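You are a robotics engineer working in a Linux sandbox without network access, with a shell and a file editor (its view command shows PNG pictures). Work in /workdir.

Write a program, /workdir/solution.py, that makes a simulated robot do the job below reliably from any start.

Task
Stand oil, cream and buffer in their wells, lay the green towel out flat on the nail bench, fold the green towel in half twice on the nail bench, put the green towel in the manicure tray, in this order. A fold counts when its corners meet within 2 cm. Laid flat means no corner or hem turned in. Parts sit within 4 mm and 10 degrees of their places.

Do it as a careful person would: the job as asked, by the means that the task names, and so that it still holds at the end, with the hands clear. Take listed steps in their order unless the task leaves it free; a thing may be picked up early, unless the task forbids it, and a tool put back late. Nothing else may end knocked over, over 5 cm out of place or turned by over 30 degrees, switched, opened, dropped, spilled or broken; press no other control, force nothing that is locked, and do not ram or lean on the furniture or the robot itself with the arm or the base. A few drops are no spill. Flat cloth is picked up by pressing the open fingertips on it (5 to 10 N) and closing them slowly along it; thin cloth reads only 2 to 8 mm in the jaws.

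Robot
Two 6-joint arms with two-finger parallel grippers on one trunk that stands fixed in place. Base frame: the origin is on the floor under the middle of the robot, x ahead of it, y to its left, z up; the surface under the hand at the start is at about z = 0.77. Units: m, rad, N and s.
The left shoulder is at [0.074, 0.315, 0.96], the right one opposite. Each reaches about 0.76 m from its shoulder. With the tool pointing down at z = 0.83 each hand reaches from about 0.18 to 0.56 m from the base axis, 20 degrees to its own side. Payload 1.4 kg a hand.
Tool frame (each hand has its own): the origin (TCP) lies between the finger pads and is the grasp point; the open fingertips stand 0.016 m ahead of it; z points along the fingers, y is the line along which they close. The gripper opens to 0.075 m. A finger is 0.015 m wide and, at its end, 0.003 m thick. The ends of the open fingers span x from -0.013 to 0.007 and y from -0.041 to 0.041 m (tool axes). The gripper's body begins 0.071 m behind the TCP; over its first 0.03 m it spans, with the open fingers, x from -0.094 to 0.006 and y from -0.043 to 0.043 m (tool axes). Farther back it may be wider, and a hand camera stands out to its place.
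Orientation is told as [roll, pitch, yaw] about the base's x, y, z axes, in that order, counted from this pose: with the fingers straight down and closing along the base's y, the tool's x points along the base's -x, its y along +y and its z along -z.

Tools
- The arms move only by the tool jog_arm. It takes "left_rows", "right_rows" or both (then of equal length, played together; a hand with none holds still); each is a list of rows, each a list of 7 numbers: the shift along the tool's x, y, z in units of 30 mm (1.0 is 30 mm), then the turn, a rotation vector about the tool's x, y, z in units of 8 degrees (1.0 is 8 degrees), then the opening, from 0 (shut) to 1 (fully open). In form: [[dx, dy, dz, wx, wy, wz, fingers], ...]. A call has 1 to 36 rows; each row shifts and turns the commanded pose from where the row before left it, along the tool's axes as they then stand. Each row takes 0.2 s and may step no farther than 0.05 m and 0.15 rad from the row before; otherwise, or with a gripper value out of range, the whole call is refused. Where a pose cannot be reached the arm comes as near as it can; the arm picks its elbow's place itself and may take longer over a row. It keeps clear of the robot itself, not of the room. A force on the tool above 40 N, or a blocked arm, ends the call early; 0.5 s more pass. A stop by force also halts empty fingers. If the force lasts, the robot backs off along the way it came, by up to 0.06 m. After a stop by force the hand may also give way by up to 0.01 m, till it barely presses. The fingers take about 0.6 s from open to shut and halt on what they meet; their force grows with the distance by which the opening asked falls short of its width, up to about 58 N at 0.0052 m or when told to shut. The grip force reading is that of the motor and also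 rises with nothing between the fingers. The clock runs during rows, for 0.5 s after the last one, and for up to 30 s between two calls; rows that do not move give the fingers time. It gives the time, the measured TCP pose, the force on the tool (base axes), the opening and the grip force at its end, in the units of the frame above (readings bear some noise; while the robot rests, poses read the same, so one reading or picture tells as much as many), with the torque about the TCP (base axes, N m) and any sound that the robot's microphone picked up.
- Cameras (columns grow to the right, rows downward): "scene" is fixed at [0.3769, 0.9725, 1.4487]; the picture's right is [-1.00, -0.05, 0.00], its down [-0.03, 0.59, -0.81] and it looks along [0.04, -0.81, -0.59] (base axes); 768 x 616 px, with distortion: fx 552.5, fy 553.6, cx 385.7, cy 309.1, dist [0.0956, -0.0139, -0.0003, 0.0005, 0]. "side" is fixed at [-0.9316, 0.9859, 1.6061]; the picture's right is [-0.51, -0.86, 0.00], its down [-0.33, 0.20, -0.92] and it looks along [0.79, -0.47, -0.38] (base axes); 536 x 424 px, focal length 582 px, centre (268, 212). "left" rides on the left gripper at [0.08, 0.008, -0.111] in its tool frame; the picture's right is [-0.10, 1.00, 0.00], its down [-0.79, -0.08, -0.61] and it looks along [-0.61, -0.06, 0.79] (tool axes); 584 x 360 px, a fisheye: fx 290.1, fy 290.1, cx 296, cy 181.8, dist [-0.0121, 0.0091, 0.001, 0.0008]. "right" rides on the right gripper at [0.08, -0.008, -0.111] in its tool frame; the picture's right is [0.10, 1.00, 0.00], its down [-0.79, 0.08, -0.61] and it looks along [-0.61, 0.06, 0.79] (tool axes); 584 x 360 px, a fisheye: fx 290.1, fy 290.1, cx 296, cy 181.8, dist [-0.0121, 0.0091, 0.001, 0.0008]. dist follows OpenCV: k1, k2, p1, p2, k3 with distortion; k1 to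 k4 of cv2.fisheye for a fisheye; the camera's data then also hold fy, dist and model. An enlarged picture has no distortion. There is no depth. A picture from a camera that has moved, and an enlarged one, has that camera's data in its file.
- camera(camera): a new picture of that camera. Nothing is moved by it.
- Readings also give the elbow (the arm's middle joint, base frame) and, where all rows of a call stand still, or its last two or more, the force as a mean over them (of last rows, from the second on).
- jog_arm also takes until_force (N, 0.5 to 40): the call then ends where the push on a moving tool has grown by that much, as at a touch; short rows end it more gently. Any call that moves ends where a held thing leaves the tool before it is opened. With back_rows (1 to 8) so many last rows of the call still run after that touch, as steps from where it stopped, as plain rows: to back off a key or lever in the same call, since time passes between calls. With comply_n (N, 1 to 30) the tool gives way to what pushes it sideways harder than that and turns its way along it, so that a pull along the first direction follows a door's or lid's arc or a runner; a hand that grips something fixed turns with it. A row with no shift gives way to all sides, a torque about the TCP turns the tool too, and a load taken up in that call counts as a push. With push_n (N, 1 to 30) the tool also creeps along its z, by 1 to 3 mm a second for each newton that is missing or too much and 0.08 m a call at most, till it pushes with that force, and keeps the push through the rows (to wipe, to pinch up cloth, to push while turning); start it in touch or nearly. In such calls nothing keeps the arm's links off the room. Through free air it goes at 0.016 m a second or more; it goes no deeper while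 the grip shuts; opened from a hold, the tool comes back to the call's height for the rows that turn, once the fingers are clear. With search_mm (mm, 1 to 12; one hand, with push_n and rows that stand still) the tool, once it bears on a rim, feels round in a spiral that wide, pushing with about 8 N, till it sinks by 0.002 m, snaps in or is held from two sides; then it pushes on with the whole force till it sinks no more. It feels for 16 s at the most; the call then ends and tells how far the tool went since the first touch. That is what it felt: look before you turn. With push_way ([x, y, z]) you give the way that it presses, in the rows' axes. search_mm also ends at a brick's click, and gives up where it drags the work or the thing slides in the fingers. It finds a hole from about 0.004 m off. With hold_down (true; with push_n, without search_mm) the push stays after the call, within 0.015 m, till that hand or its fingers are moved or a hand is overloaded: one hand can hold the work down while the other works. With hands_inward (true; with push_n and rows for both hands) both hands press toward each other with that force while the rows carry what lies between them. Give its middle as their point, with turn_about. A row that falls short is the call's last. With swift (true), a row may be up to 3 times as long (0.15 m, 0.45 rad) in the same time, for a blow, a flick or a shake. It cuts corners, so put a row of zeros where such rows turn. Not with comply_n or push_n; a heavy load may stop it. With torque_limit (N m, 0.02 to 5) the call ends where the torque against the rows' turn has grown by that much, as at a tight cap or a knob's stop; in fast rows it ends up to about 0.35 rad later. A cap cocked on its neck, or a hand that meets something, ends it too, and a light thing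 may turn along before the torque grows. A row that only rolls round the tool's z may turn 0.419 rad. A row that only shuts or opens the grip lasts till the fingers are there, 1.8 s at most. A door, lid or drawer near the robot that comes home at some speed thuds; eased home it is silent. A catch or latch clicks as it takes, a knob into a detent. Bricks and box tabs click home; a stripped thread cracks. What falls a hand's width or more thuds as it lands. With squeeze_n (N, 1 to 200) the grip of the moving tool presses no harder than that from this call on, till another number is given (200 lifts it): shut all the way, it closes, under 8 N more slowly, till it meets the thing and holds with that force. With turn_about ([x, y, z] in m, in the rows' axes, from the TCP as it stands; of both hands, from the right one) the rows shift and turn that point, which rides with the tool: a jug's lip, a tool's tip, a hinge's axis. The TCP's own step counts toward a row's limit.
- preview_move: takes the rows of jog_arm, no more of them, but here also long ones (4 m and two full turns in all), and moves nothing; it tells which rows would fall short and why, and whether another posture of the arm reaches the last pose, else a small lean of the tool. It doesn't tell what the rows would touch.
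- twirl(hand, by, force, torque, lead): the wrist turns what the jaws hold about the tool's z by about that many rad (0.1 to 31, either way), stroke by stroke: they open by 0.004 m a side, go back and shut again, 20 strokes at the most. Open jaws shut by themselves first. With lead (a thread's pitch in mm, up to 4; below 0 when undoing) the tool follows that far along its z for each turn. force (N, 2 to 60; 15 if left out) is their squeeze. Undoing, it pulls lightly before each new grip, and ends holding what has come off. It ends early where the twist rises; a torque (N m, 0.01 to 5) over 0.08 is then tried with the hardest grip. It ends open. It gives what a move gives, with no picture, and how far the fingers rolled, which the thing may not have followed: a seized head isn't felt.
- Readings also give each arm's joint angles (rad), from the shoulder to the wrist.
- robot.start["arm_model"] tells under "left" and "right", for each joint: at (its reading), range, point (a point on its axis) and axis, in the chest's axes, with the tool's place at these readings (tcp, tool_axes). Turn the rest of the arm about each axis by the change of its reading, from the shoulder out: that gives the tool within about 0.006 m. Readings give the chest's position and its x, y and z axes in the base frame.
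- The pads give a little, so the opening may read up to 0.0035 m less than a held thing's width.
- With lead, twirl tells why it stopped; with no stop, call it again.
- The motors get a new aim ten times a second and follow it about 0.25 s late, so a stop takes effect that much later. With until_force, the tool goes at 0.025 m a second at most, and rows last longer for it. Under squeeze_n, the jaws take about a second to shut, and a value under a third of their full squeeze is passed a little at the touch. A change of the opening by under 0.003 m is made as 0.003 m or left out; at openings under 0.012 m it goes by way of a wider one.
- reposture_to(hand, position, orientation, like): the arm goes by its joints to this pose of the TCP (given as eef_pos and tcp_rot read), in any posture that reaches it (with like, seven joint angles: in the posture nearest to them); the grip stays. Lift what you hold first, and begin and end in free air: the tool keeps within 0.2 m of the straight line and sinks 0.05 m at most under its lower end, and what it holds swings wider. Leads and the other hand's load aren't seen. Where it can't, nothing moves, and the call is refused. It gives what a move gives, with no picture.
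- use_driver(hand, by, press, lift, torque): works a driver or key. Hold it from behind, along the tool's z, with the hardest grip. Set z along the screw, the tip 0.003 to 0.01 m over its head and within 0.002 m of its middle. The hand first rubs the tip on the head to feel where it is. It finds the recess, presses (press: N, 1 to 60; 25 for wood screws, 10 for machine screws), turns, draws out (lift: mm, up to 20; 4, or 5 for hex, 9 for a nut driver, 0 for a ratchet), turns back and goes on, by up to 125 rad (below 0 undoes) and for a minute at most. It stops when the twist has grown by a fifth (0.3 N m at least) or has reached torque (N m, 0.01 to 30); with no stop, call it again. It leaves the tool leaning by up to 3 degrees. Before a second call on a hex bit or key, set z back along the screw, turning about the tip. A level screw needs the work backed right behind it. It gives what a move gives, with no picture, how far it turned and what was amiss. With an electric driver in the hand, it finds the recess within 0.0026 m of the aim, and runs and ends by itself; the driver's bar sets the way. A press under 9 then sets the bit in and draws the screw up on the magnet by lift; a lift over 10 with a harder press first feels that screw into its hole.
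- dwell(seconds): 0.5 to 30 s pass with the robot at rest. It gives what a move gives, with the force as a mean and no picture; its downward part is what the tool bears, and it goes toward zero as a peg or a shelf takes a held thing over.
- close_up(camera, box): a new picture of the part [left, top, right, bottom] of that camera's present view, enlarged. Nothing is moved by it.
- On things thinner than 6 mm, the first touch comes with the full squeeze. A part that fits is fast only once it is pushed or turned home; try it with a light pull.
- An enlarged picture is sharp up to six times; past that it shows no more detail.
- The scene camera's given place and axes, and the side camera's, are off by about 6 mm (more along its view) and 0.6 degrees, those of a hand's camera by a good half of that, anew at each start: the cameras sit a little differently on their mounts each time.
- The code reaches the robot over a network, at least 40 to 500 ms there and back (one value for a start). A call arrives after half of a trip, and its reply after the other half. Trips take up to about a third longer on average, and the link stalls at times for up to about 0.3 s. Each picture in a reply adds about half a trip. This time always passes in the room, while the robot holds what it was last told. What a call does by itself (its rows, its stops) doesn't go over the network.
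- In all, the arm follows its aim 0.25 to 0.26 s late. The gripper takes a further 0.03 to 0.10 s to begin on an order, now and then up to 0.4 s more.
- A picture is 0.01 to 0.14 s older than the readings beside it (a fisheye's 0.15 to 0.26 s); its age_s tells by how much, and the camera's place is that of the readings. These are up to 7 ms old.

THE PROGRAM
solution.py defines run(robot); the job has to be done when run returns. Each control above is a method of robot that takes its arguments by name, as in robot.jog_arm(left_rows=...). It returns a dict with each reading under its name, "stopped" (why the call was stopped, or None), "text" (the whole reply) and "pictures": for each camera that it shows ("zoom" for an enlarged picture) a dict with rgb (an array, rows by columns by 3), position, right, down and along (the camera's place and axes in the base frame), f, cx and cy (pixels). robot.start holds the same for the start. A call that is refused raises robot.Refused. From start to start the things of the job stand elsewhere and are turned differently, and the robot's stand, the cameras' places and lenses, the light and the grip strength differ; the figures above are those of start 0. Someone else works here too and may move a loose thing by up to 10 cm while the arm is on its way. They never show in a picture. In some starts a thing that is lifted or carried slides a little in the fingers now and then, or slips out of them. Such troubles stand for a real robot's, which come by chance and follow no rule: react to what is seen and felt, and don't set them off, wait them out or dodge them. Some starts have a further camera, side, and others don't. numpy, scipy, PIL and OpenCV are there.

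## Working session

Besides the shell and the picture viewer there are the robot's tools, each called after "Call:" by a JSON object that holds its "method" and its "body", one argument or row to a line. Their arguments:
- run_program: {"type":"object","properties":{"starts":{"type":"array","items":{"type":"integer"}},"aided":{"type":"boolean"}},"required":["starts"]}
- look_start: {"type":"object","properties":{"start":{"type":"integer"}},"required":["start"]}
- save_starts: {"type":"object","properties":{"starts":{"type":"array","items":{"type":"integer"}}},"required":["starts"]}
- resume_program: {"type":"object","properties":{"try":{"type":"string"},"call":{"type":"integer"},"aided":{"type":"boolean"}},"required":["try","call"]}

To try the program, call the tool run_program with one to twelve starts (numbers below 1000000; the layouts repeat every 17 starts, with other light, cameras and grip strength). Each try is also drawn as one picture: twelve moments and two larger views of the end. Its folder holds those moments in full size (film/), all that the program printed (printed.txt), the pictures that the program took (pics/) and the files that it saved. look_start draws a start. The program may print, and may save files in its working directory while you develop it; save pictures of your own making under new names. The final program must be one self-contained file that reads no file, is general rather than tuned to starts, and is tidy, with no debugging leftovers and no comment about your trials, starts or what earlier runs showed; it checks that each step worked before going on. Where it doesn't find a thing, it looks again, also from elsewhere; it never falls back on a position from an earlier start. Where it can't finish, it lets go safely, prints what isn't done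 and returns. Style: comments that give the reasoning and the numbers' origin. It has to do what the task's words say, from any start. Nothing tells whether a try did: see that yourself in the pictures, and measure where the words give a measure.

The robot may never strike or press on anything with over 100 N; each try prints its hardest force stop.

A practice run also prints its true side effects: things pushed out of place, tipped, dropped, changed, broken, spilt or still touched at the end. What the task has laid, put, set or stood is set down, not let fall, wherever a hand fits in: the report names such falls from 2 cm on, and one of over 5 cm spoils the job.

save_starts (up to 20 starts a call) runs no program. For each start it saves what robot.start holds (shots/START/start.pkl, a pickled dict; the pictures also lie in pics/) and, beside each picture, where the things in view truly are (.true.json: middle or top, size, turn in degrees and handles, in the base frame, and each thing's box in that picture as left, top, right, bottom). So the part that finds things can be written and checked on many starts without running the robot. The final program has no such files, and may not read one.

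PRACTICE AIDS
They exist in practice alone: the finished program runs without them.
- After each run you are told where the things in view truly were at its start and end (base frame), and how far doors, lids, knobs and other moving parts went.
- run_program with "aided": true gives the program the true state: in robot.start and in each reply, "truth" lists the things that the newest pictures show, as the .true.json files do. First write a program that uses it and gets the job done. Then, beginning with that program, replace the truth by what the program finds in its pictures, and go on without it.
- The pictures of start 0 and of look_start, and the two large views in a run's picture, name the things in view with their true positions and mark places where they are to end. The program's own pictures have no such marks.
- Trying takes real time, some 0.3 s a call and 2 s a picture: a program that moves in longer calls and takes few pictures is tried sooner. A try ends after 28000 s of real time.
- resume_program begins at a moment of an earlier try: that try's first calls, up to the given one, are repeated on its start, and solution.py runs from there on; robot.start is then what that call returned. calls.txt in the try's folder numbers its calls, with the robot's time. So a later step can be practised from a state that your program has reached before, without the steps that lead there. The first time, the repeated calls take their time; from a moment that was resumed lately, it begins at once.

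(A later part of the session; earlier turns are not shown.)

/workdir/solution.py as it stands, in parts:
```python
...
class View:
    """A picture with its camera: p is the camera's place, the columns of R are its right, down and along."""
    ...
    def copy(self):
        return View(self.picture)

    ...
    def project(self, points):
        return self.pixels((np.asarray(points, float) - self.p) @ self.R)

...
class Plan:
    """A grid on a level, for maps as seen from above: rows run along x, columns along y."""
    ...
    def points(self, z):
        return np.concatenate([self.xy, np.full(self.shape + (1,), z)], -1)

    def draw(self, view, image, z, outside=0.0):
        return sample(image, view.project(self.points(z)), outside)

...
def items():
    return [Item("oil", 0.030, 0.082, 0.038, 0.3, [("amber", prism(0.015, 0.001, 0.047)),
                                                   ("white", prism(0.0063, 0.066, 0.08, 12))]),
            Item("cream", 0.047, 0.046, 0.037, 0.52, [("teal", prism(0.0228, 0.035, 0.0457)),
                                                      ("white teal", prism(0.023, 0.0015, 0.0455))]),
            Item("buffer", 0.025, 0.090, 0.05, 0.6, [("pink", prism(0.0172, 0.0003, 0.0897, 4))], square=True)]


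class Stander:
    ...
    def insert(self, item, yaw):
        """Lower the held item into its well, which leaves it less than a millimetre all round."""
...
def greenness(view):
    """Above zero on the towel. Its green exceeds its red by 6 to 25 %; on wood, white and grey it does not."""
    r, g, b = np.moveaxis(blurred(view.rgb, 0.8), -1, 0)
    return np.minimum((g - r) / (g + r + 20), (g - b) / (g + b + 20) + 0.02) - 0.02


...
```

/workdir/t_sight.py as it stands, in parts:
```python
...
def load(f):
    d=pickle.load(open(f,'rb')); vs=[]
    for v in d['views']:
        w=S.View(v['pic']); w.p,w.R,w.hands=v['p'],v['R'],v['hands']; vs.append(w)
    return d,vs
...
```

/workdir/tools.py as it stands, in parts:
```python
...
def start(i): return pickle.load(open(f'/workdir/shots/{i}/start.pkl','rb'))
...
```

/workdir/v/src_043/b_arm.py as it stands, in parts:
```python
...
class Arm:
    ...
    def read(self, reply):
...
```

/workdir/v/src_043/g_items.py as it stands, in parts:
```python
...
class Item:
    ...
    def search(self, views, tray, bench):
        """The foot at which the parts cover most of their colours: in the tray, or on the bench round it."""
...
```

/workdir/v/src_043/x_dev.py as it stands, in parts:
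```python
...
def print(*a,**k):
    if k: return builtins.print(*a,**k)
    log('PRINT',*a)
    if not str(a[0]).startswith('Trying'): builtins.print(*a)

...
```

View /tmp/m.png

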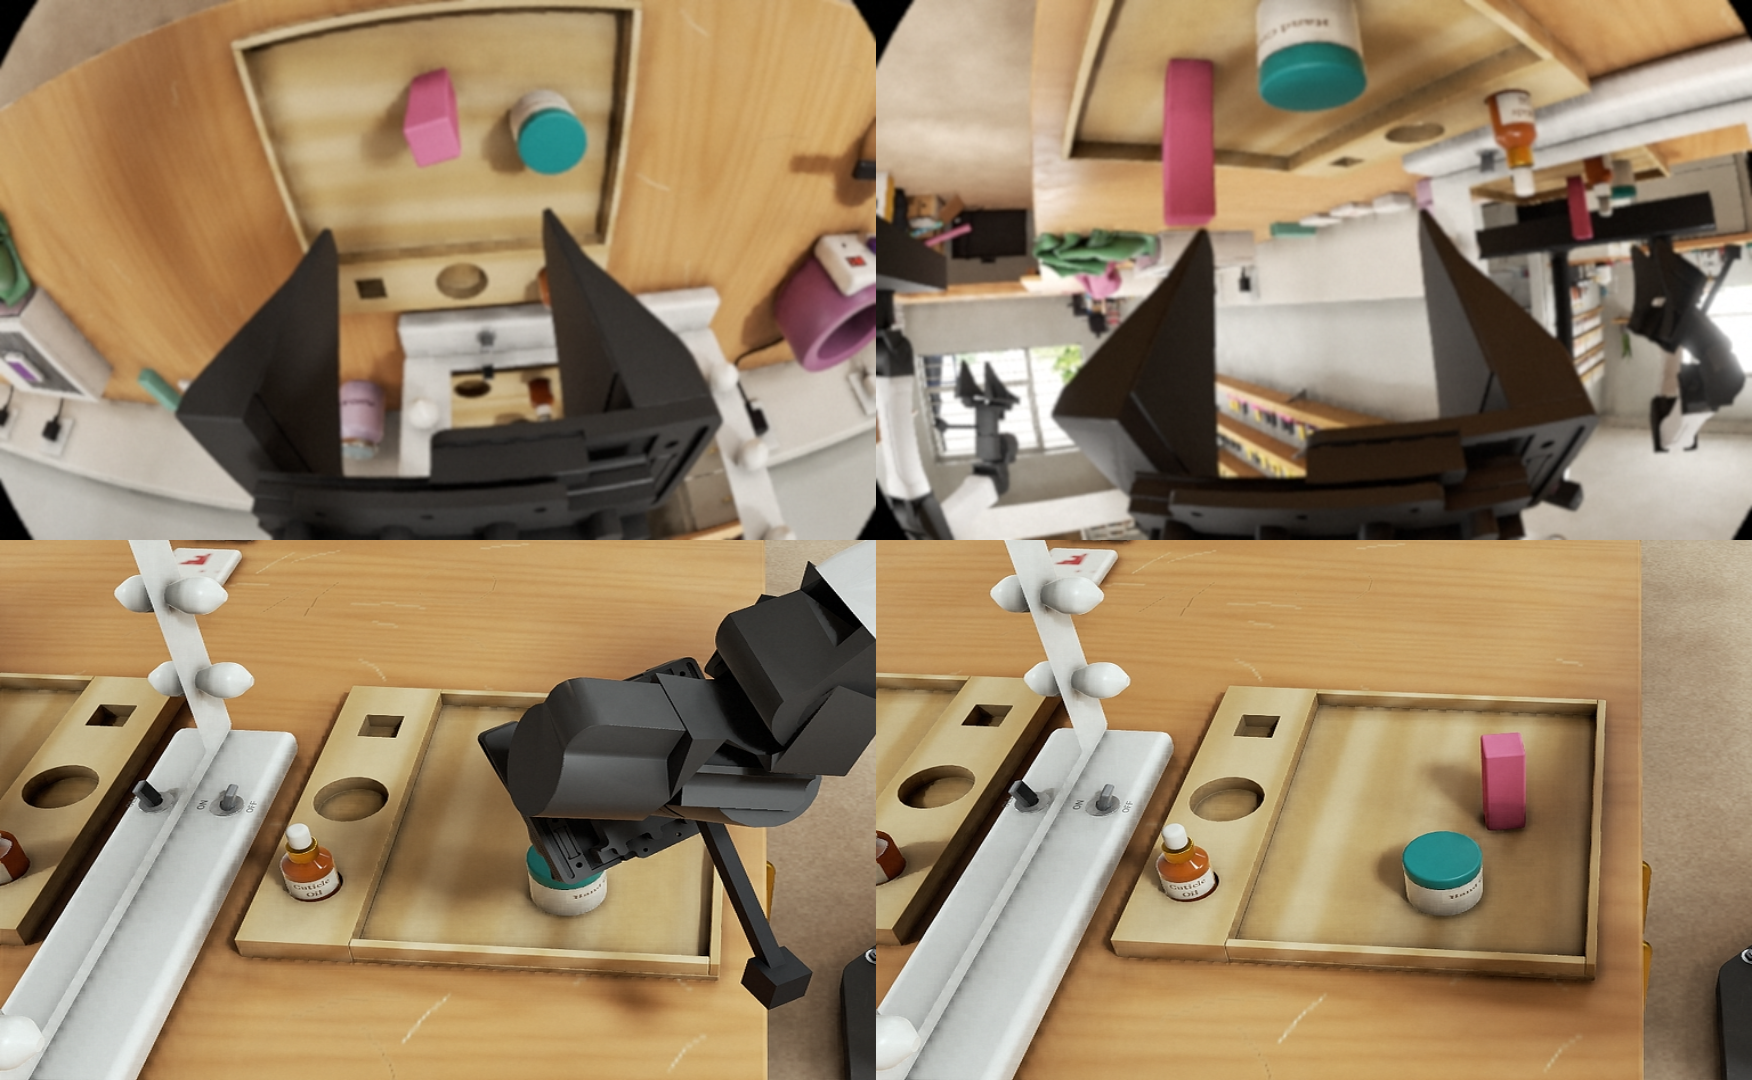

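```bash
cd /workdir && cat > /tmp/tab.py <<'E'
import glob,re,pickle,numpy as np,ast
for d in sorted(glob.glob('runs/04[0-2]_start*')):
    try: L=open(d+'/log.txt').read().splitlines()
    except: continue
    n=int(d.split('start')[1].split('_')[0]); 
    try: b=[t for t in pickle.load(open('shots/%d/start.pkl'%(n%17),'rb'))['truth'] if t['name']=='nail bench'][0]['top'][0]
    except Exception as e: b=0
    lean=''
    for l in L:
        m=re.search(r' hangs \[np.*\] (\[\d+, \d+\]) ',l)
        if m: lean=m.group(1)
        if ' folded once ' in l:
            m=re.search(r'(\[\[.*?\]\]) open',l)
            if not m: continue
            C=np.array(ast.literal_eval(m.group(1))); o=np.argsort(C[:,1]); out=[]
            for e in (o[2:],o[:2]):
                e=e[np.argsort(C[e,2],kind='stable')]; out.append((C[e[1]]-C[e[0]]).tolist())
            print(d[5:],b,'upper-lower left',out[0],'right',out[1],lean)
E
python3 /tmp/tab.py; grep -n "def move" -A28 src/c_rig.py; grep -n "def steady" -A22 src/i_pinch.py;  grep -n "def slanted" -A14 src/i_pinch.py; grep -n "def setback" -A45 src/h_cloth.py; for s in 106 109; do ls runs/043_start$s/pics | grep png | tail -16 | tr '\n' ' '; echo; done
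```

```text
040_start52 0 upper-lower left [11, -16, 2] right [-10, -15, 6] [23, 3]
041_start68 0 upper-lower left [-18, 12, 0] right [-1, -14, 3] [23, 4]
041_start68 0 upper-lower left [-11, 2, 6] right [10, 4, 4] [23, 4]
041_start77 0 upper-lower left [2, -16, 5] right [-28, -12, 9] [31, 10]
041_start79 0 upper-lower left [12, -20, 10] right [-10, -16, 3] [30, 13]
041_start83 0 upper-lower left [4, -9, 4] right [11, -6, 2] [15, 0]
041_start84 0 upper-lower left [11, -19, 6] right [-33, -13, 4] [25, 10]
042_start101 0 upper-lower left [12, -12, 3] right [2, -12, 2] [26, 8]
042_start89 0 upper-lower left [6, -5, 3] right [-28, 4, 0] [19, 3]
042_start90 0 upper-lower left [16, -19, 3] right [2, -18, 4] [23, 3]
042_start90 0 upper-lower left [-12, 7, 1] right [15, -5, 1] [22, 4]
042_start92 0 upper-lower left [0, -15, 9] right [8, -9, 7] [26, 6]
042_start93 0 upper-lower left [7, -8, 3] right [3, -10, 5] [23, 5]
042_start97 0 upper-lower left [3, -4, 5] right [14, -3, 2] [30, 10]
042_start99 0 upper-lower left [7, -6, 4] right [-11, 5, 0] [24, 6]
74:    def move(self, goals, speed=0.2, joints=False, **options):
75-        """Move to a pose (position, axes), or through a list of poses, for each arm in goals, in step."""
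76-        goals = {arm: [arm.pose()] + (goal if isinstance(goal, list) else [goal]) for arm, goal in goals.items()}
77-        legs = max(len(g) for g in goals.values()) - 1
78-        goals = {arm: g + [g[-1]] * (legs + 1 - len(g)) for arm, g in goals.items()}
79-        lengths = [max(max(dist(g[k][0], g[k + 1][0]), 0.3 * np.linalg.norm(vec_of(g[k][1].T @ g[k + 1][1])))
80-                       for g in goals.values()) + 1e-6 for k in range(legs)]
81-        marks = np.r_[0, np.cumsum(lengths)]
82-        count = int(np.ceil(marks[-1] / (speed * self.ROW_TIME)))
83-        paths = {arm: [] for arm in goals}
84-        for s in np.interp(np.linspace(0, marks[-1], count + 1)[1:], marks, np.arange(legs + 1)):
85-            k = min(int(s), legs - 1)
86-            for arm, g in goals.items():
87-                (p0, R0), (p1, R1), t = g[k], g[k + 1], s - k
88-                if joints:
89-                    q = (1 - t) * arm.solve(p0, R0) + t * arm.solve(p1, R1)
90-                else:
91-                    q = arm.solve((1 - t) * np.asarray(p0) + t * np.asarray(p1), R0 @ rot_vec(t * vec_of(R0.T @ R1)))
92-                over = arm.trespass(q)
93-                if over > 0:
94-                    p, R = arm.pose(q)
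95-                    q = arm.solve(p - [over, 0, 0], R)
96-                paths[arm].append(q)
97-        for arm, path in paths.items():
98-            beyond = max(np.abs(arm.limited(q) - q).max() for q in path)
99-            if beyond > 0.06:
100-                raise Lost("a pose is out of the %s arm's reach" % arm.name)
101-            paths[arm] = [arm.limited(q) for q in path]
102-        return self.follow(paths, **options)
195:    def steady(self, arm, tips, yaw):
196-        """The most upright axes with which the fingertips reach all these places, so that what they hold is not tilted."""
197-        # Tilted outward by 0.12 rad, the arm reaches 3 cm farther, and one fingertip stands 6 mm above the other.
198-        for tilt, lean in itertools.product((0, 0.04, 0.08, 0.12), np.arange(0, self.MOST_LEAN, 0.025)):
199-            R = rot_y(-tilt) @ aim(yaw, lean)
200-            if min(arm.room(*self.pose(tip, R)) for tip in tips) > 0.02:
201-                return R
202-        raise Lost("a place is out of the %s arm's reach" % arm.name)
203-
204-    @staticmethod
205-    def tilted(yaw, lean, tilt):
206-        """Tool axes that are leant, and then tilted toward the side of the left finger."""
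207-        return rot_z(yaw) @ rot_x(tilt) @ aim(0, lean)
208-
209-    def least_lean(self, arm, stops):
210-        """The least lean that does for all these places of the fingertips, each with its yaw and tilt."""
211-        for lean in np.arange(0, self.MOST_LEAN, 0.025):
212-            if min(arm.room(*self.pose(tip, self.tilted(yaw, lean, tilt))) for tip, yaw, tilt in stops) > 0.02:
213-                return lean
214-        raise Lost("a place is out of the %s arm's reach" % arm.name)
215-
216-    def slanted(self, arm, tip, R, least=0.0):
217-        """The tool's pose with the fingertips at a place, tilted outward from these axes as little as the arm needs."""
216:    def slanted(self, arm, tip, R, least=0.0):
217-        """The tool's pose with the fingertips at a place, tilted outward from these axes as little as the arm needs."""
218-        for tilt in np.arange(least, 1.2, 0.02):
219-            pose = self.pose(tip, rot_y(-tilt) @ R)
220-            if arm.room(*pose) > 0.02:
221-                return pose
222-        raise Lost("a place is out of the %s arm's reach" % arm.name)
223-
224-    def stretched(self, span, stations, speed=0.15, rest=1):
225-        """Carry the towel through places (u, h) with the hands side by side, so far apart."""
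226-        # Beyond 0.17 m from the bench's middle a hand would meet the extractor or the tray; within 0.11 m, its fellow.
227-        self.carry({arm: [(self.bench.place(u, arm.side * np.clip(span / 2, 0.11, 0.17), h), 0.0) for u, h in stations]
228-                    for arm in self.rig.arms}, speed, rest)
229-
230-    def curtain(self, span, stations, speed, rest=1):
98:    def setback(self, view, outward, ahead):
99-        """How far the top layer ends short of a corner, going outward: its hem casts a sharp shadow on the next."""
100-        steps, lines = np.arange(-0.04, 0.004, 0.0005), np.arange(0.014, 0.044, 0.002)
101-        corner = self.box_corner(self.extreme(outward + ahead), outward, ahead)
102-        xy = corner + steps[:, None] * outward - lines[:, None, None] * ahead
103-        shade = sample(np.log(blurred(view.rgb, 0.7).sum(-1) + 30), view.project(np.insert(xy, 2, self.z, -1)))
104-        # Within 2 mm, a hem darkens the towel by a tenth or more and a ripple by less than half of that.
105-        drop, within = shade[:, :-4] - shade[:, 4:], self.plan.value(self.inside, xy[:, 4:]) > 0.001
106-        hem = drop > np.maximum(0.06, 0.5 * (drop * within).max(1, keepdims=True))
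107-        return -np.median(steps[1 + np.argmax(hem | ~within, 1)])
108-
109-    def rims(self):
110-        """The stretches of the outline that are in plain sight, as evenly spaced points with the towel on their left."""
111-        unsure = ndimage.binary_dilation(self.unseen, iterations=1)
112-        for contour in cv2.findContours(self.mask.astype(np.uint8), cv2.RETR_EXTERNAL, cv2.CHAIN_APPROX_NONE)[0]:
113-            cells = contour[:, 0, ::-1]
114-            seen = ~unsure[tuple(cells.T)]
115-            # A rim that is seen all round is gone round twice, so that no corner falls on its ends.
116-            order = np.tile(np.arange(len(cells)), 2) if seen.all() else np.roll(np.arange(len(cells)), -np.argmin(seen))
117-            labels, count = ndimage.label(seen[order])
118-            for label in range(1, count + 1):
119-                points = ndimage.gaussian_filter1d(self.plan.place(cells[order[labels == label]]), 1.0, axis=0)
120-                marks = np.r_[0, np.cumsum(np.linalg.norm(np.diff(points, axis=0), axis=1))]
121-                steps = np.arange(0, marks[-1], self.PITCH)
122-                yield np.c_[np.interp(steps, marks, points[:, 0]), np.interp(steps, marks, points[:, 1])]
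123-
124-    @staticmethod
125-    def bends(rim, reach):
126-        """How far a rim turns left at each point, between its stretches from 6 mm to so many points either side."""
127-        k = np.arange(reach, len(rim) - reach)
128-        turns = np.zeros(len(rim))
129-        turns[k] = turn_between(rim[k - 3] - rim[k - reach], rim[k + reach] - rim[k + 3])
130-        return turns
131-
132-    def free_corners(self):
133-        """The corners that lie free, with straight hems at about a right angle: place, way it points, and both rims."""
134-        found = []
135-        for rim in self.rims():
136-            sharp, wide = self.bends(rim, 7), self.bends(rim, 22)
137-            for k in np.flatnonzero((sharp == ndimage.maximum_filter1d(sharp, 21)) & (abs(wide - np.pi / 2) < 0.4)):
138-                legs = rim[k::-1], rim[k:]
139-                bulge = max(abs((leg[3:23] - leg[3]) @ left_of(unit(leg[22] - leg[3]))).max() for leg in legs)
140-                if sharp[k] > 0.8 and bulge < 0.004:
141-                    found.append((rim[k], -unit(sum(unit(leg[22] - leg[3]) for leg in legs)), legs))
142-        return found
143-
696_left.png 697_right.png 701_right.png 709_right.png 715_right.png 717_right.png 719_zoom.png 721_left.png 732_left.png 735_left.png 737_zoom.png 739_left.png 741_left.png 742_zoom.png 752_zoom.png 754_left.png 
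620_right.png 629_right.png 636_right.png 638_right.png 640_zoom.png 642_left.png 653_left.png 655_left.png 657_zoom.png 659_left.png 662_zoom.png 664_left.png 666_zoom.png 668_left.png 670_zoom.png 672_left.png 
```

```bash
cd /workdir && for d in runs/042_start*; do echo $d $(grep -h " released\| fold .*lean" $d/log.txt | grep -o "rel .*\]\] " | tr '\n' '|'); done; cat > /tmp/s.py <<'E'
import cv2,numpy as np,glob,json,re,os
tiles=[]
for st in (103,105,106,107,108,109,110,112,113):
    fs=sorted(glob.glob(f'runs/043_start{st}/pics/*.json')); J=[(f,json.load(open(f))) for f in fs]
    for k in range(2,len(J)-3):
        n=[f.split('_')[-1][:-5] for f,_ in J[k-2:k+4]]
        # near looks (left,right), strip looks (left,right), then two right looks or a new survey
        if n[:4]==['left','right','left','right']:
            a,b,c,d=[np.array(j['position']) for _,j in J[k-2:k+2]]
            al=[np.array(j['along']) for _,j in J[k-2:k+2]]
            if al[0][1]<-0.3 and al[1][1]>0.3 and abs(c[1]-d[1]-0.32)<0.04 and abs(al[2][1])<0.25:
                print(st,os.path.basename(J[k][0]),np.round(c,3),np.round(d,3))
                t=np.hstack([cv2.imread(J[k+i][0][:-4]+'png')[0:200,100:480] for i in (1,0)]); cv2.putText(t,f'{st} {os.path.basename(J[k][0])[:3]}',(330,190),0,0.7,(0,0,255),2); tiles.append(t)
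while len(tiles)%2: tiles.append(tiles[0]*0)
if tiles: cv2.imwrite('/tmp/s.png',np.vstack([np.hstack(tiles[i:i+2]) for i in range(0,len(tiles),2)]))
r=[cv2.resize(cv2.imread(f'runs/043_start{n}.png'),(700,432)) for n in('106/pics/737_zoom','106/pics/739_left','106/pics/741_left','109/pics/657_zoom','109/pics/659_left','109/pics/672_left')]
cv2.imwrite('/tmp/m.png',np.vstack([np.hstack(r[:3]),np.hstack(r[3:])]))
E
python3 /tmp/s.py
```

```text
runs/042_start101 rel [[1, -12, 4], [1, -19, 16], [-5, 61, 39]] |rel [[1, -12, 4], [-1, -19, 16], [-1, 65, 40]] |rel [[0, -12, 4], [-1, -20, 16], [1, 65, 40]] |
runs/042_start85
runs/042_start87
runs/042_start88
runs/042_start89 rel [[29, -6, 0], [22, -15, 16], [21, 5, 22]] |rel [[30, 0, 0], [26, -14, 14], [23, 4, 22]] |
runs/042_start90 rel [[14, -5, 3], [-4, -26, 18], [-10, 53, 31]] |rel [[13, 0, 3], [-1, -25, 18], [-7, -5, 22]] |
runs/042_start92 rel [[5, -8, 5], [-6, -20, 14], [1, -9, 24]] |rel [[5, -3, 6], [-1, -18, 14], [3, -4, 23]] |
runs/042_start93 rel [[3, -9, 5], [6, -16, 13], [-1, -7, 19]] |rel [[4, -8, 6], [9, -17, 13], [7, -2, 18]] |
runs/042_start94
runs/042_start95
runs/042_start97 rel [[12, -5, 3], [11, -12, 19], [10, 6, 28]] |rel [[13, -1, 4], [15, -12, 11], [16, 4, 24]] |
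runs/042_start99 rel [[10, -6, 1], [8, -25, 13], [1, -17, 19]] |rel [[10, -5, 3], [12, -26, 10], [7, -16, 18]] |
103 305_left.json [0.274 0.029 1.075] [ 0.281 -0.315  1.078]
103 451_left.json [0.276 0.03  1.074] [ 0.28  -0.315  1.078]
105 621_left.json [0.28  0.038 1.078] [ 0.327 -0.314  1.079]
105 810_left.json [0.281 0.038 1.078] [ 0.327 -0.316  1.078]
106 353_left.json [0.267 0.045 1.073] [ 0.274 -0.302  1.068]
106 373_left.json [0.268 0.017 1.075] [ 0.276 -0.31   1.067]
106 556_left.json [0.267 0.045 1.074] [ 0.276 -0.302  1.07 ]
106 576_left.json [0.268 0.044 1.067] [ 0.273 -0.303  1.071]
106 596_left.json [0.269 0.045 1.073] [ 0.273 -0.304  1.067]
106 616_left.json [0.268 0.046 1.068] [ 0.274 -0.304  1.067]
106 636_left.json [0.268 0.046 1.072] [ 0.274 -0.303  1.069]
106 655_left.json [0.271 0.043 1.065] [ 0.273 -0.304  1.065]
106 676_left.json [0.268 0.044 1.072] [ 0.274 -0.304  1.068]
106 696_left.json [0.269 0.019 1.072] [ 0.273 -0.309  1.066]
107 257_left.json [0.276 0.157 1.07 ] [ 0.281 -0.202  1.074]
107 278_left.json [0.259 0.028 1.069] [ 0.28  -0.308  1.072]
107 363_left.json [0.276 0.156 1.07 ] [ 0.28  -0.201  1.073]
107 384_left.json [0.259 0.028 1.068] [ 0.28 -0.31  1.07]
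107 549_left.json [0.276 0.156 1.069] [ 0.28  -0.202  1.073]
107 569_left.json [0.259 0.027 1.071] [ 0.28  -0.309  1.071]
108 246_left.json [0.275 0.102 1.073] [ 0.276 -0.255  1.07 ]
108 266_left.json [0.278 0.098 1.063] [ 0.275 -0.258  1.072]
108 292_left.json [0.274 0.102 1.072] [ 0.275 -0.255  1.072]
108 314_left.json [0.259 0.029 1.075] [ 0.276 -0.307  1.072]
108 480_left.json [0.272 0.101 1.078] [ 0.275 -0.256  1.072]
108 500_left.json [0.256 0.028 1.07 ] [ 0.276 -0.308  1.071]
108 627_left.json [0.274 0.099 1.071] [ 0.275 -0.255  1.072]
108 647_left.json [0.256 0.032 1.072] [ 0.276 -0.308  1.07 ]
109 507_left.json [0.282 0.14  1.076] [ 0.278 -0.213  1.078]
109 527_left.json [0.287 0.14  1.073] [ 0.28  -0.213  1.076]
109 554_left.json [0.282 0.139 1.078] [ 0.276 -0.212  1.078]
109 575_left.json [0.283 0.138 1.072] [ 0.28  -0.213  1.077]
109 595_left.json [0.283 0.14  1.076] [ 0.278 -0.213  1.079]
109 616_left.json [0.248 0.027 1.071] [ 0.274 -0.305  1.075]
110 751_left.json [0.263 0.036 1.076] [ 0.279 -0.31   1.077]
112 695_left.json [0.343 0.091 1.063] [ 0.359 -0.255  1.074]
112 715_left.json [0.343 0.091 1.063] [ 0.361 -0.255  1.068]
112 735_left.json [0.342 0.092 1.064] [ 0.36  -0.256  1.072]
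112 755_left.json [0.31  0.022 1.067] [ 0.363 -0.305  1.073]
113 351_left.json [0.326 0.148 1.07 ] [ 0.327 -0.203  1.075]
113 371_left.json [0.326 0.148 1.068] [ 0.329 -0.204  1.073]
113 397_left.json [0.324 0.147 1.071] [ 0.325 -0.203  1.074]
113 418_left.json [0.326 0.146 1.064] [ 0.327 -0.202  1.072]
113 438_left.json [0.327 0.145 1.066] [ 0.328 -0.203  1.077]
113 458_left.json [0.326 0.146 1.069] [ 0.328 -0.202  1.076]
113 477_left.json [0.327 0.147 1.068] [ 0.327 -0.204  1.071]
113 497_left.json [0.328 0.146 1.066] [ 0.333 -0.206  1.069]
113 516_left.json [0.326 0.146 1.072] [ 0.326 -0.203  1.076]
113 536_left.json [0.328 0.144 1.067] [ 0.327 -0.202  1.071]
113 606_left.json [0.327 0.148 1.07 ] [ 0.328 -0.204  1.078]
113 625_left.json [0.289 0.026 1.069] [ 0.325 -0.301  1.074]
```

View /tmp/m.png

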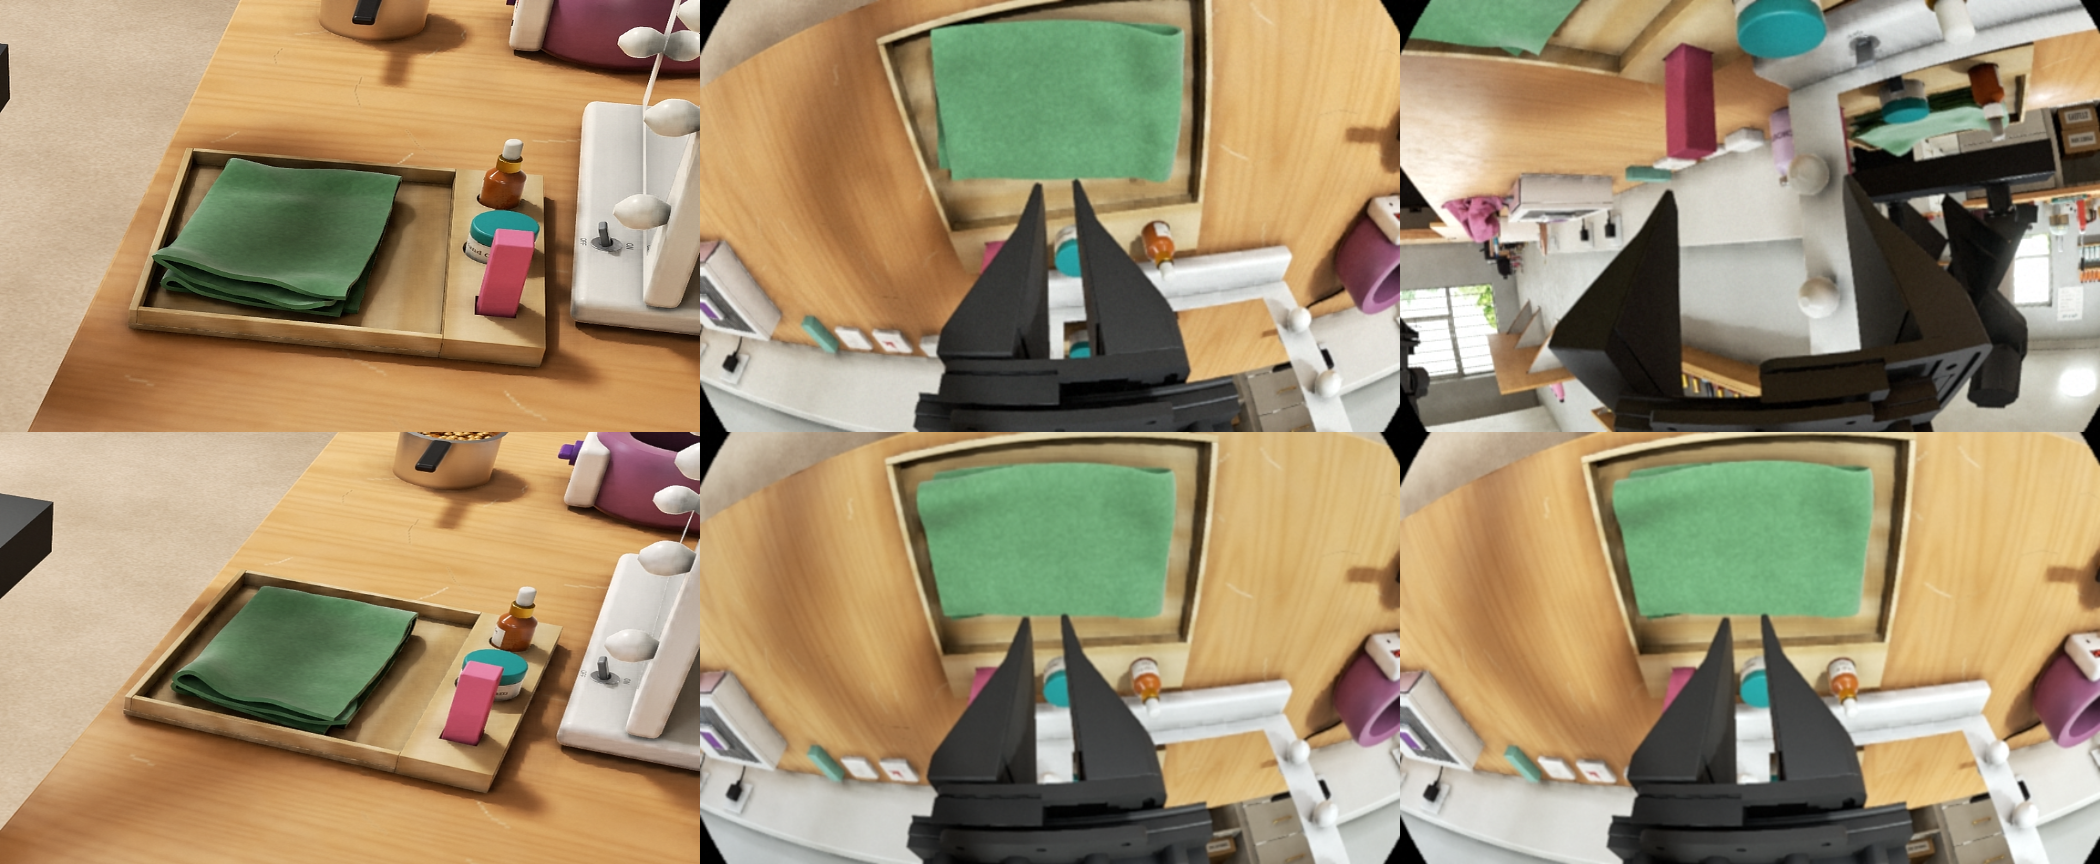

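View /tmp/s.png

```text
read_image /tmp/s.png failed: ret.returncode=1, ret.stderr=b'convert: the picture is 1520x5200 pixels; each side may be at most 4096\n'
```

```bash
cd /workdir && cat > /tmp/s.py <<'E'
import cv2,numpy as np,glob,json,re,os,sys
sys.path.insert(0,'/workdir')
import solution as S
L={103:(305,451),105:(621,810),106:(373,696),107:(278,384,569),108:(314,500,647),109:(616,),110:(751,),112:(755,),113:(625,)}
est=iter([31,28,26,29,18,22,22,28,20,30,10,19,22,24,15,11])
tiles=[]
for st,ks in L.items():
    for k in ks:
        row=[]
        for n,c in ((k,'left'),(k+1,'right')):
            f=f'runs/043_start{st}/pics/{n:03d}_{c}'; j=json.load(open(f+'.json')); j['rgb']=cv2.imread(f+'.png')[...,::-1].copy(); v=S.View(j)
            P=S.Plan((0.25,-0.45),(0.7,0.2),0.002); g=P.draw(v,S.greenness(v).astype(np.float32),0.776)>0
            lab,cnt=S.ndimage.label(g); g=lab==np.argmax(np.bincount(lab.ravel())[1:])+1
            xy=P.xy[g]; s=1 if c=='left' else -1; corner=xy[np.argmax(xy@[1,s])]
            P=S.Plan(corner-[0.06,0.07 if s>0 else 0.03],corner+[0.0299,0.0299 if s>0 else 0.0699],0.0004)
            uv=v.project(P.points(0.776)).astype(np.float32); im=cv2.remap(j['rgb'],uv[...,0],uv[...,1],cv2.INTER_CUBIC)[::-1,::-1,::-1]
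            row.append(cv2.resize(im,(250,225)))
        t=np.hstack(row+[np.zeros((225,6,3),np.uint8)]); t=np.clip((t.astype(float)-30)*1.5,0,255).astype(np.uint8); cv2.putText(t,f'{st} {k} e{next(est)}',(160,20),0,0.7,(0,0,255),2); tiles.append(t)
cv2.imwrite('/tmp/s.png',np.vstack([np.hstack(tiles[i:i+4]) for i in range(0,len(tiles),4)]))
E
python3 /tmp/s.py
```

```text
(no output)
```

View /tmp/s.png

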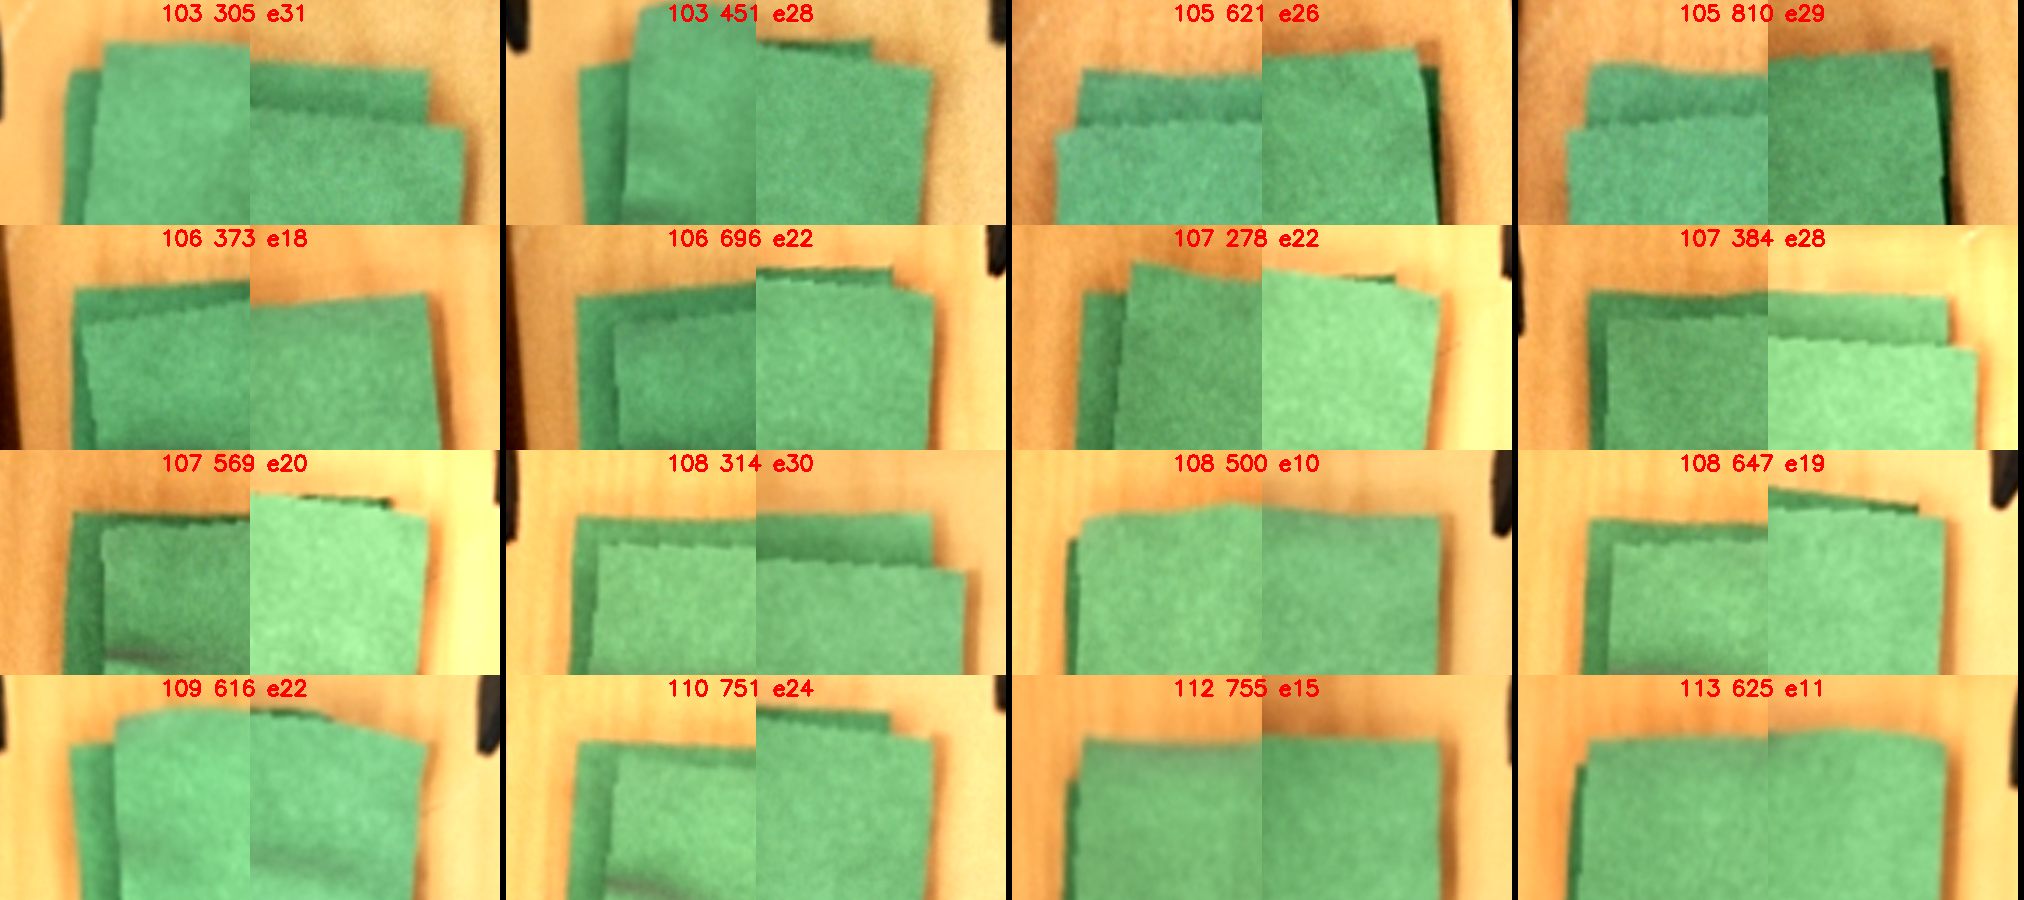

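```bash
cd /workdir && cat > /tmp/tab.py <<'E'
import glob,re,pickle,numpy as np,ast
for d in sorted(glob.glob('runs/04[0-2]_start*')):
    try: L=open(d+'/log.txt').read().splitlines()
    except: continue
    rec={}
    for l in L:
        m=re.search(r' true (\S+) (\S+)$',l)
        if m: tr=m.groups()
        m=re.search(r' centre (\w+) \[ *(\S+) .*width (\S+)',l)
        if m: rec[m.group(1)]=['true',*tr,'near-far',m.group(2),'w',m.group(3)]
        m=re.search(r' press (\w+) \[ *(\S+) +(\S+) +(\S+?) *\] (\[.*\]) lean',l)
        if m and m.group(1) in rec and len(rec[m.group(1)])==7: rec[m.group(1)]+=['press',m.group(2),m.group(4),m.group(5)]
        m=re.search(r' hangs \[np.float64\((\S+)\), np.float64\((\S+)\)\].* (\[\[.*?\]\]) open',l)
        if m and len(rec)==2:
            C=np.array(ast.literal_eval(m.group(3))); o=np.argsort(C[:,1])
            for nm,e,g in (('left',o[2:],m.group(1)),('right',o[:2],m.group(2))):
                e=e[np.argsort(C[e,0])]; rec[nm]+=['gap',g,'hang',int(C[e[0],2]-C[e[1],2])]
        if ' folded once ' in l:
            m=re.search(r'(\[\[.*?\]\]) open',l)
            if not m or len(rec)<2: continue
            C=np.array(ast.literal_eval(m.group(1))); o=np.argsort(C[:,1])
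            for nm,e in (('left',o[2:]),('right',o[:2])):
                e=e[np.argsort(C[e,2],kind='stable')]; print(d[5:8],d[14:],nm[0],(C[e[1]]-C[e[0]]).tolist(),*rec[nm])
            rec={}
E
python3 /tmp/tab.py; sed -n '/def lift/,/def convey/p' src/i_pinch.py | grep -v "log("; grep -n "def centre" -A10 src/h_cloth.py; grep -n "def notch" -A12 src/h_cloth.py; grep -n "def breadth" -A8 src/h_cloth.py
```

```text
040 52 l [11, -16, 2] true 0.5 277.0 near-far -3. w 279.0 press 2.8 3.7 [0.4 0.1 5.2] gap 4.3 hang -2
040 52 r [-10, -15, 6] true -2.3 273.1 near-far -0.8 w 274.5 press 4.3 -1.5 [0.6 0.1 8.3] gap 4.0 hang -21
041 68 l [-18, 12, 0] true -3.1 274.7 near-far 0.6 w 275.0 press -0.3 -2.8 [-0.8  0.2  7.6] gap 4.4 hang -2
041 68 r [-1, -14, 3] true -1.3 265.1 near-far -5.3 w 259.2 press 2.8 -0.8 [-0.5  0.1  7.1] gap 3.7 hang -19
041 68 l [-11, 2, 6] true -3.8 272.3 near-far -2.6 w 273.0 press 1.5 -2.8 [0.2 1.2 8.2] gap 4.1 hang -27
041 68 r [10, 4, 4] true 1.7 264.0 near-far -7.1 w 266.8 press 0.3 -0.6 [-2.  -1.   6.9] gap 3.7 hang 3
041 77 l [2, -16, 5] true 0.3 272.3 near-far -5.7 w 274.1 press 5. 6.6 [ 4.5 -1.3  7.2] gap 3.6 hang -11
041 77 r [-28, -12, 9] true -8.2 267.0 near-far 3.3 w 268.8 press 1.3 1.9 [-0.8 -0.4  6.6] gap 4.0 hang -39
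041 79 l [12, -20, 10] true -1.2 276.0 near-far -1. w 281.2 press 0.5 3.4 [ 8.1 -3.8 10.1] gap 4.0 hang -3
041 79 r [-10, -16, 3] true -1.2 271.0 near-far -1.4 w 271.5 press 2.5 1.7 [2.4 0.9 6. ] gap 4.0 hang -11
041 83 l [4, -9, 4] true 1.9 276.1 near-far -6.4 w 282.0 press -0.1 2.1 [1.3 0.3 8.6] gap 3.8 hang -3
041 83 r [11, -6, 2] true 2.9 274.0 near-far -0. w 272.9 press -0.9 1.9 [-1.5 -0.5 10.6] gap 3.6 hang 2
041 84 l [11, -19, 6] true -2.2 275.1 near-far -1.9 w 280.4 press -4. 2.9 [ 0.2 -1.   8.1] gap 3.8 hang -3
041 84 r [-33, -13, 4] true -6.2 274.1 near-far 3.8 w 273.0 press 0.2 -3.3 [2.2 2.  9.4] gap 3.8 hang -42
042 101 l [12, -12, 3] true -1.3 270.0 near-far -3.8 w 277.3 press -3.4 3.7 [ 8.1 -2.9 10.3] gap 4.2 hang -6
042 101 r [2, -12, 2] true 3.2 270.2 near-far -1.8 w 270.1 press 0.5 1.4 [0.2 0.3 6.4] gap 4.0 hang -15
042 89 l [6, -5, 3] true -5.9 273.0 near-far -1.2 w 277.5 press -1.3 3.8 [ 1.  -1.1  7.4] gap 4.4 hang -4
042 89 r [-28, 4, 0] true -6.4 274.0 near-far 1.3 w 273.0 press 1.7 1.7 [-1.3  0.   8.4] gap 3.7 hang 8
042 90 l [16, -19, 3] true 2.7 270.0 near-far -0.8 w 276.2 press 1.2 5. [0.8 0.  8.9] gap 4.0 hang 17
042 90 r [2, -18, 4] true 1.6 275.1 near-far 0.6 w 283.5 press 0.7 4.1 [-0.7 -0.2  9.3] gap 4.4 hang -6
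042 90 l [-12, 7, 1] true 0.1 275.0 near-far -1.6 w 280.6 press 1.1 4.8 [ 1.6 -0.2  8.5] gap 4.2 hang -4
042 90 r [15, -5, 1] true 0.3 276.0 near-far 2. w 280.7 press 1.2 4.4 [-1.2  0.1  9.1] gap 4.2 hang -1
042 92 l [0, -15, 9] true -0.1 266.0 near-far -6.4 w 270.7 press 0.7 2.3 [-0.7  0.9  9.2] gap 4.0 hang -15
042 92 r [8, -9, 7] true 0.8 275.0 near-far 0. w 273.0 press 0.3 -2.3 [2.8 2.3 9.6] gap 4.3 hang -5
042 93 l [7, -8, 3] true 2.7 275.0 near-far -3.7 w 280.5 press 0.4 6.7 [ 2.  -0.8 10.7] gap 4.0 hang -6
042 93 r [3, -10, 5] true 1.8 272.1 near-far 3. w 267.0 press -0.3 -1.4 [ 0.7 -0.3  9.9] gap 3.6 hang -5
042 97 l [3, -4, 5] true -0.4 276.1 near-far -0.8 w 278.0 press 0.8 2.5 [ 0.8 -0.5  7.3] gap 4.0 hang -8
042 97 r [14, -3, 2] true 3.5 275.0 near-far 0.1 w 265.5 press 1.3 0.3 [-1.2  0.3  6.2] gap 4.0 hang 0
042 99 l [7, -6, 4] true -2.2 271.1 near-far -3.3 w 273.0 press 3.8 5.7 [ 4.1 -2.4  7.6] gap 3.8 hang -35
042 99 r [-11, 5, 0] true -2.4 273.1 near-far -0.8 w 264.0 press -1.2 -4.9 [-0.8  0.3  8.4] gap 3.5 hang 1
    def lift(self, plans, height=0.003, least=EMPTY, press=PRESS):
        """Pinch up the towel where its top lies so high; the jaws have to read at least so much."""
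        self.holding = dict.fromkeys(self.take(plans, press, BENCH_Z + height, 0.0015), 0.0)
        if min(arm.gap for arm in plans) < least:
            raise Lost("the towel does not come up in the fingers")

    def take(self, plans, press=PRESS, z=CLOTH_Z, within=0.003):
        """Press the open fingertips on the towel, shut them slowly and lift a little. Returns the arms that hold it.

        plans gives for each arm the place, the tool's axes, and how far the hand moves while it shuts.
        """
        rig = self.rig
        poses = lambda height: {arm: self.pose(at(xy, z + height), R) for arm, (xy, R, _) in plans.items()}
        rig.move(poses(0.015), speed=0.12)
        rig.settle(poses(0.015), within, 2)
        self.press(poses(0), press)
        self.pressed = {arm: arm.tip()[:2] for arm in plans}
        # Rows that only shut the fingers wait for them by themselves; after rows that also move, they need time.
        waits = 3 if any(np.any(sweep) for _, _, sweep in plans.values()) else 1
        commands, grips, shares = {}, {}, np.r_[np.linspace(0.1, 0.8, 8), np.ones(waits)]
        for arm, (_, _, sweep) in plans.items():
            p, R = arm.pose()
            step = arm.solve(p + at(sweep, -0.001), R) - arm.q
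            commands[arm] = [arm.command + step * t for t in shares]
            grips[arm] = arm.grip * (1 - shares)
        stopped = rig.play(commands, grips)
        for _ in range(3):
            stopped = stopped and rig.fingers({arm: 0.0 for arm in plans})
        self.pinched = {arm: arm.tip()[:2] for arm in plans}
        shut = {arm: self.pose(arm.tip(), R) for arm, (_, R, _) in plans.items()}
        rig.move({arm: rig.raised(arm, p, R, p[2] + 0.025) for arm, (p, R) in shut.items()}, speed=0.1)
        return [arm for arm in plans if arm.gap > self.EMPTY]

    def press(self, poses, lag):
        """Go down until each tool trails its command by this much, wherever the surface turns out to be."""
        paths = {arm: [arm.solve(p + [0, 0, z], R) for z in np.linspace(0.011, -lag, 6)] for arm, (p, R) in poses.items()}
        self.rig.follow(paths, free=False)
        depth = {arm: lag for arm in poses}
        for _ in range(3):
            more = {}
            for arm, (p, R) in poses.items():
                missing = lag - (arm.pose()[0][2] - (p[2] - depth[arm]))
                if missing > 0.003:
                    step = arm.solve(p - [0, 0, depth[arm] + missing], R) - arm.solve(p - [0, 0, depth[arm]], R)
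                    more[arm], depth[arm] = [arm.command + step] * 2, depth[arm] + missing
            if not more or self.rig.play(more):
                return

    def carry(self, routes, speed=0.2, rest=1):
        """Move the fingertips through places, each given with the yaw wanted there (None: the arm's own line)."""
        goals = {}
        for arm, route in routes.items():
            goals[arm], p0, yaw0, lean0 = [], arm.tip(), arm.yaw(), arm.lean()
            for leg, (p1, yaw1) in enumerate(route):
                yaw1 = yaw0 + wrap((arm.outward(p1) if yaw1 is None else yaw1) - yaw0)
                for t in np.linspace(0, 1, 7)[1:]:
                    tip = p0 + t * (np.asarray(p1) - p0)
                    R = arm.tool_at(tip, yaw0 + t * (yaw1 - yaw0), lean0 * (1 - t) * (leg == 0))
                    goals[arm].append(self.pose(tip, R))
                p0, yaw0 = np.asarray(p1), yaw1
        self.convey(goals, speed, rest)

    def convey(self, goals, speed, rest=1):
68:    def centre(self, xy, direction, band):
69-        """The middle between the towel's two borders on a line."""
70-        return (self.border(xy, direction, band) + self.border(xy, -direction, band)) / 2
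71-
72-    def breadth(self, xy, direction, band):
73-        """The distance between the towel's two borders on a line."""
74-        return dist(self.border(xy, direction, band), self.border(xy, -direction, band))
75-
76-    def rectangle(self):
77-        """The corners of the least rectangle round the towel: near left, near right, far right, far left."""
78-        if len(self.outline) < 20:
90:    def notch(self, outward, ahead):
91-        """How far two layers' corners are apart along ahead, where each sticks out one way and leaves a notch."""
92-        out, up = ((self.plan.xy[self.mask] - self.extreme(outward + ahead)) @ np.c_[outward, ahead]).T
93-        # How far ahead the towel reaches on each line across its end: the nearer layer's corner makes a step in that.
94-        lines = out[abs(up) < 0.03].max() - np.arange(0.003, 0.024, 0.001)
95-        reach = np.array([up[abs(out - line) < 0.001].max() for line in lines])
96-        return (reach[5:] - reach[:-5]).max()
97-
98-    def setback(self, view, outward, ahead):
99-        """How far the top layer ends short of a corner, going outward: its hem casts a sharp shadow on the next."""
100-        steps, lines = np.arange(-0.04, 0.004, 0.0005), np.arange(0.014, 0.044, 0.002)
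101-        corner = self.box_corner(self.extreme(outward + ahead), outward, ahead)
102-        xy = corner + steps[:, None] * outward - lines[:, None, None] * ahead
72:    def breadth(self, xy, direction, band):
73-        """The distance between the towel's two borders on a line."""
74-        return dist(self.border(xy, direction, band), self.border(xy, -direction, band))
75-
76-    def rectangle(self):
77-        """The corners of the least rectangle round the towel: near left, near right, far right, far left."""
78-        if len(self.outline) < 20:
79-            raise Lost("the towel is not in sight")
80-        box = cv2.boxPoints(cv2.minAreaRect((self.outline * 1000).astype(np.float32))) / 1000
```

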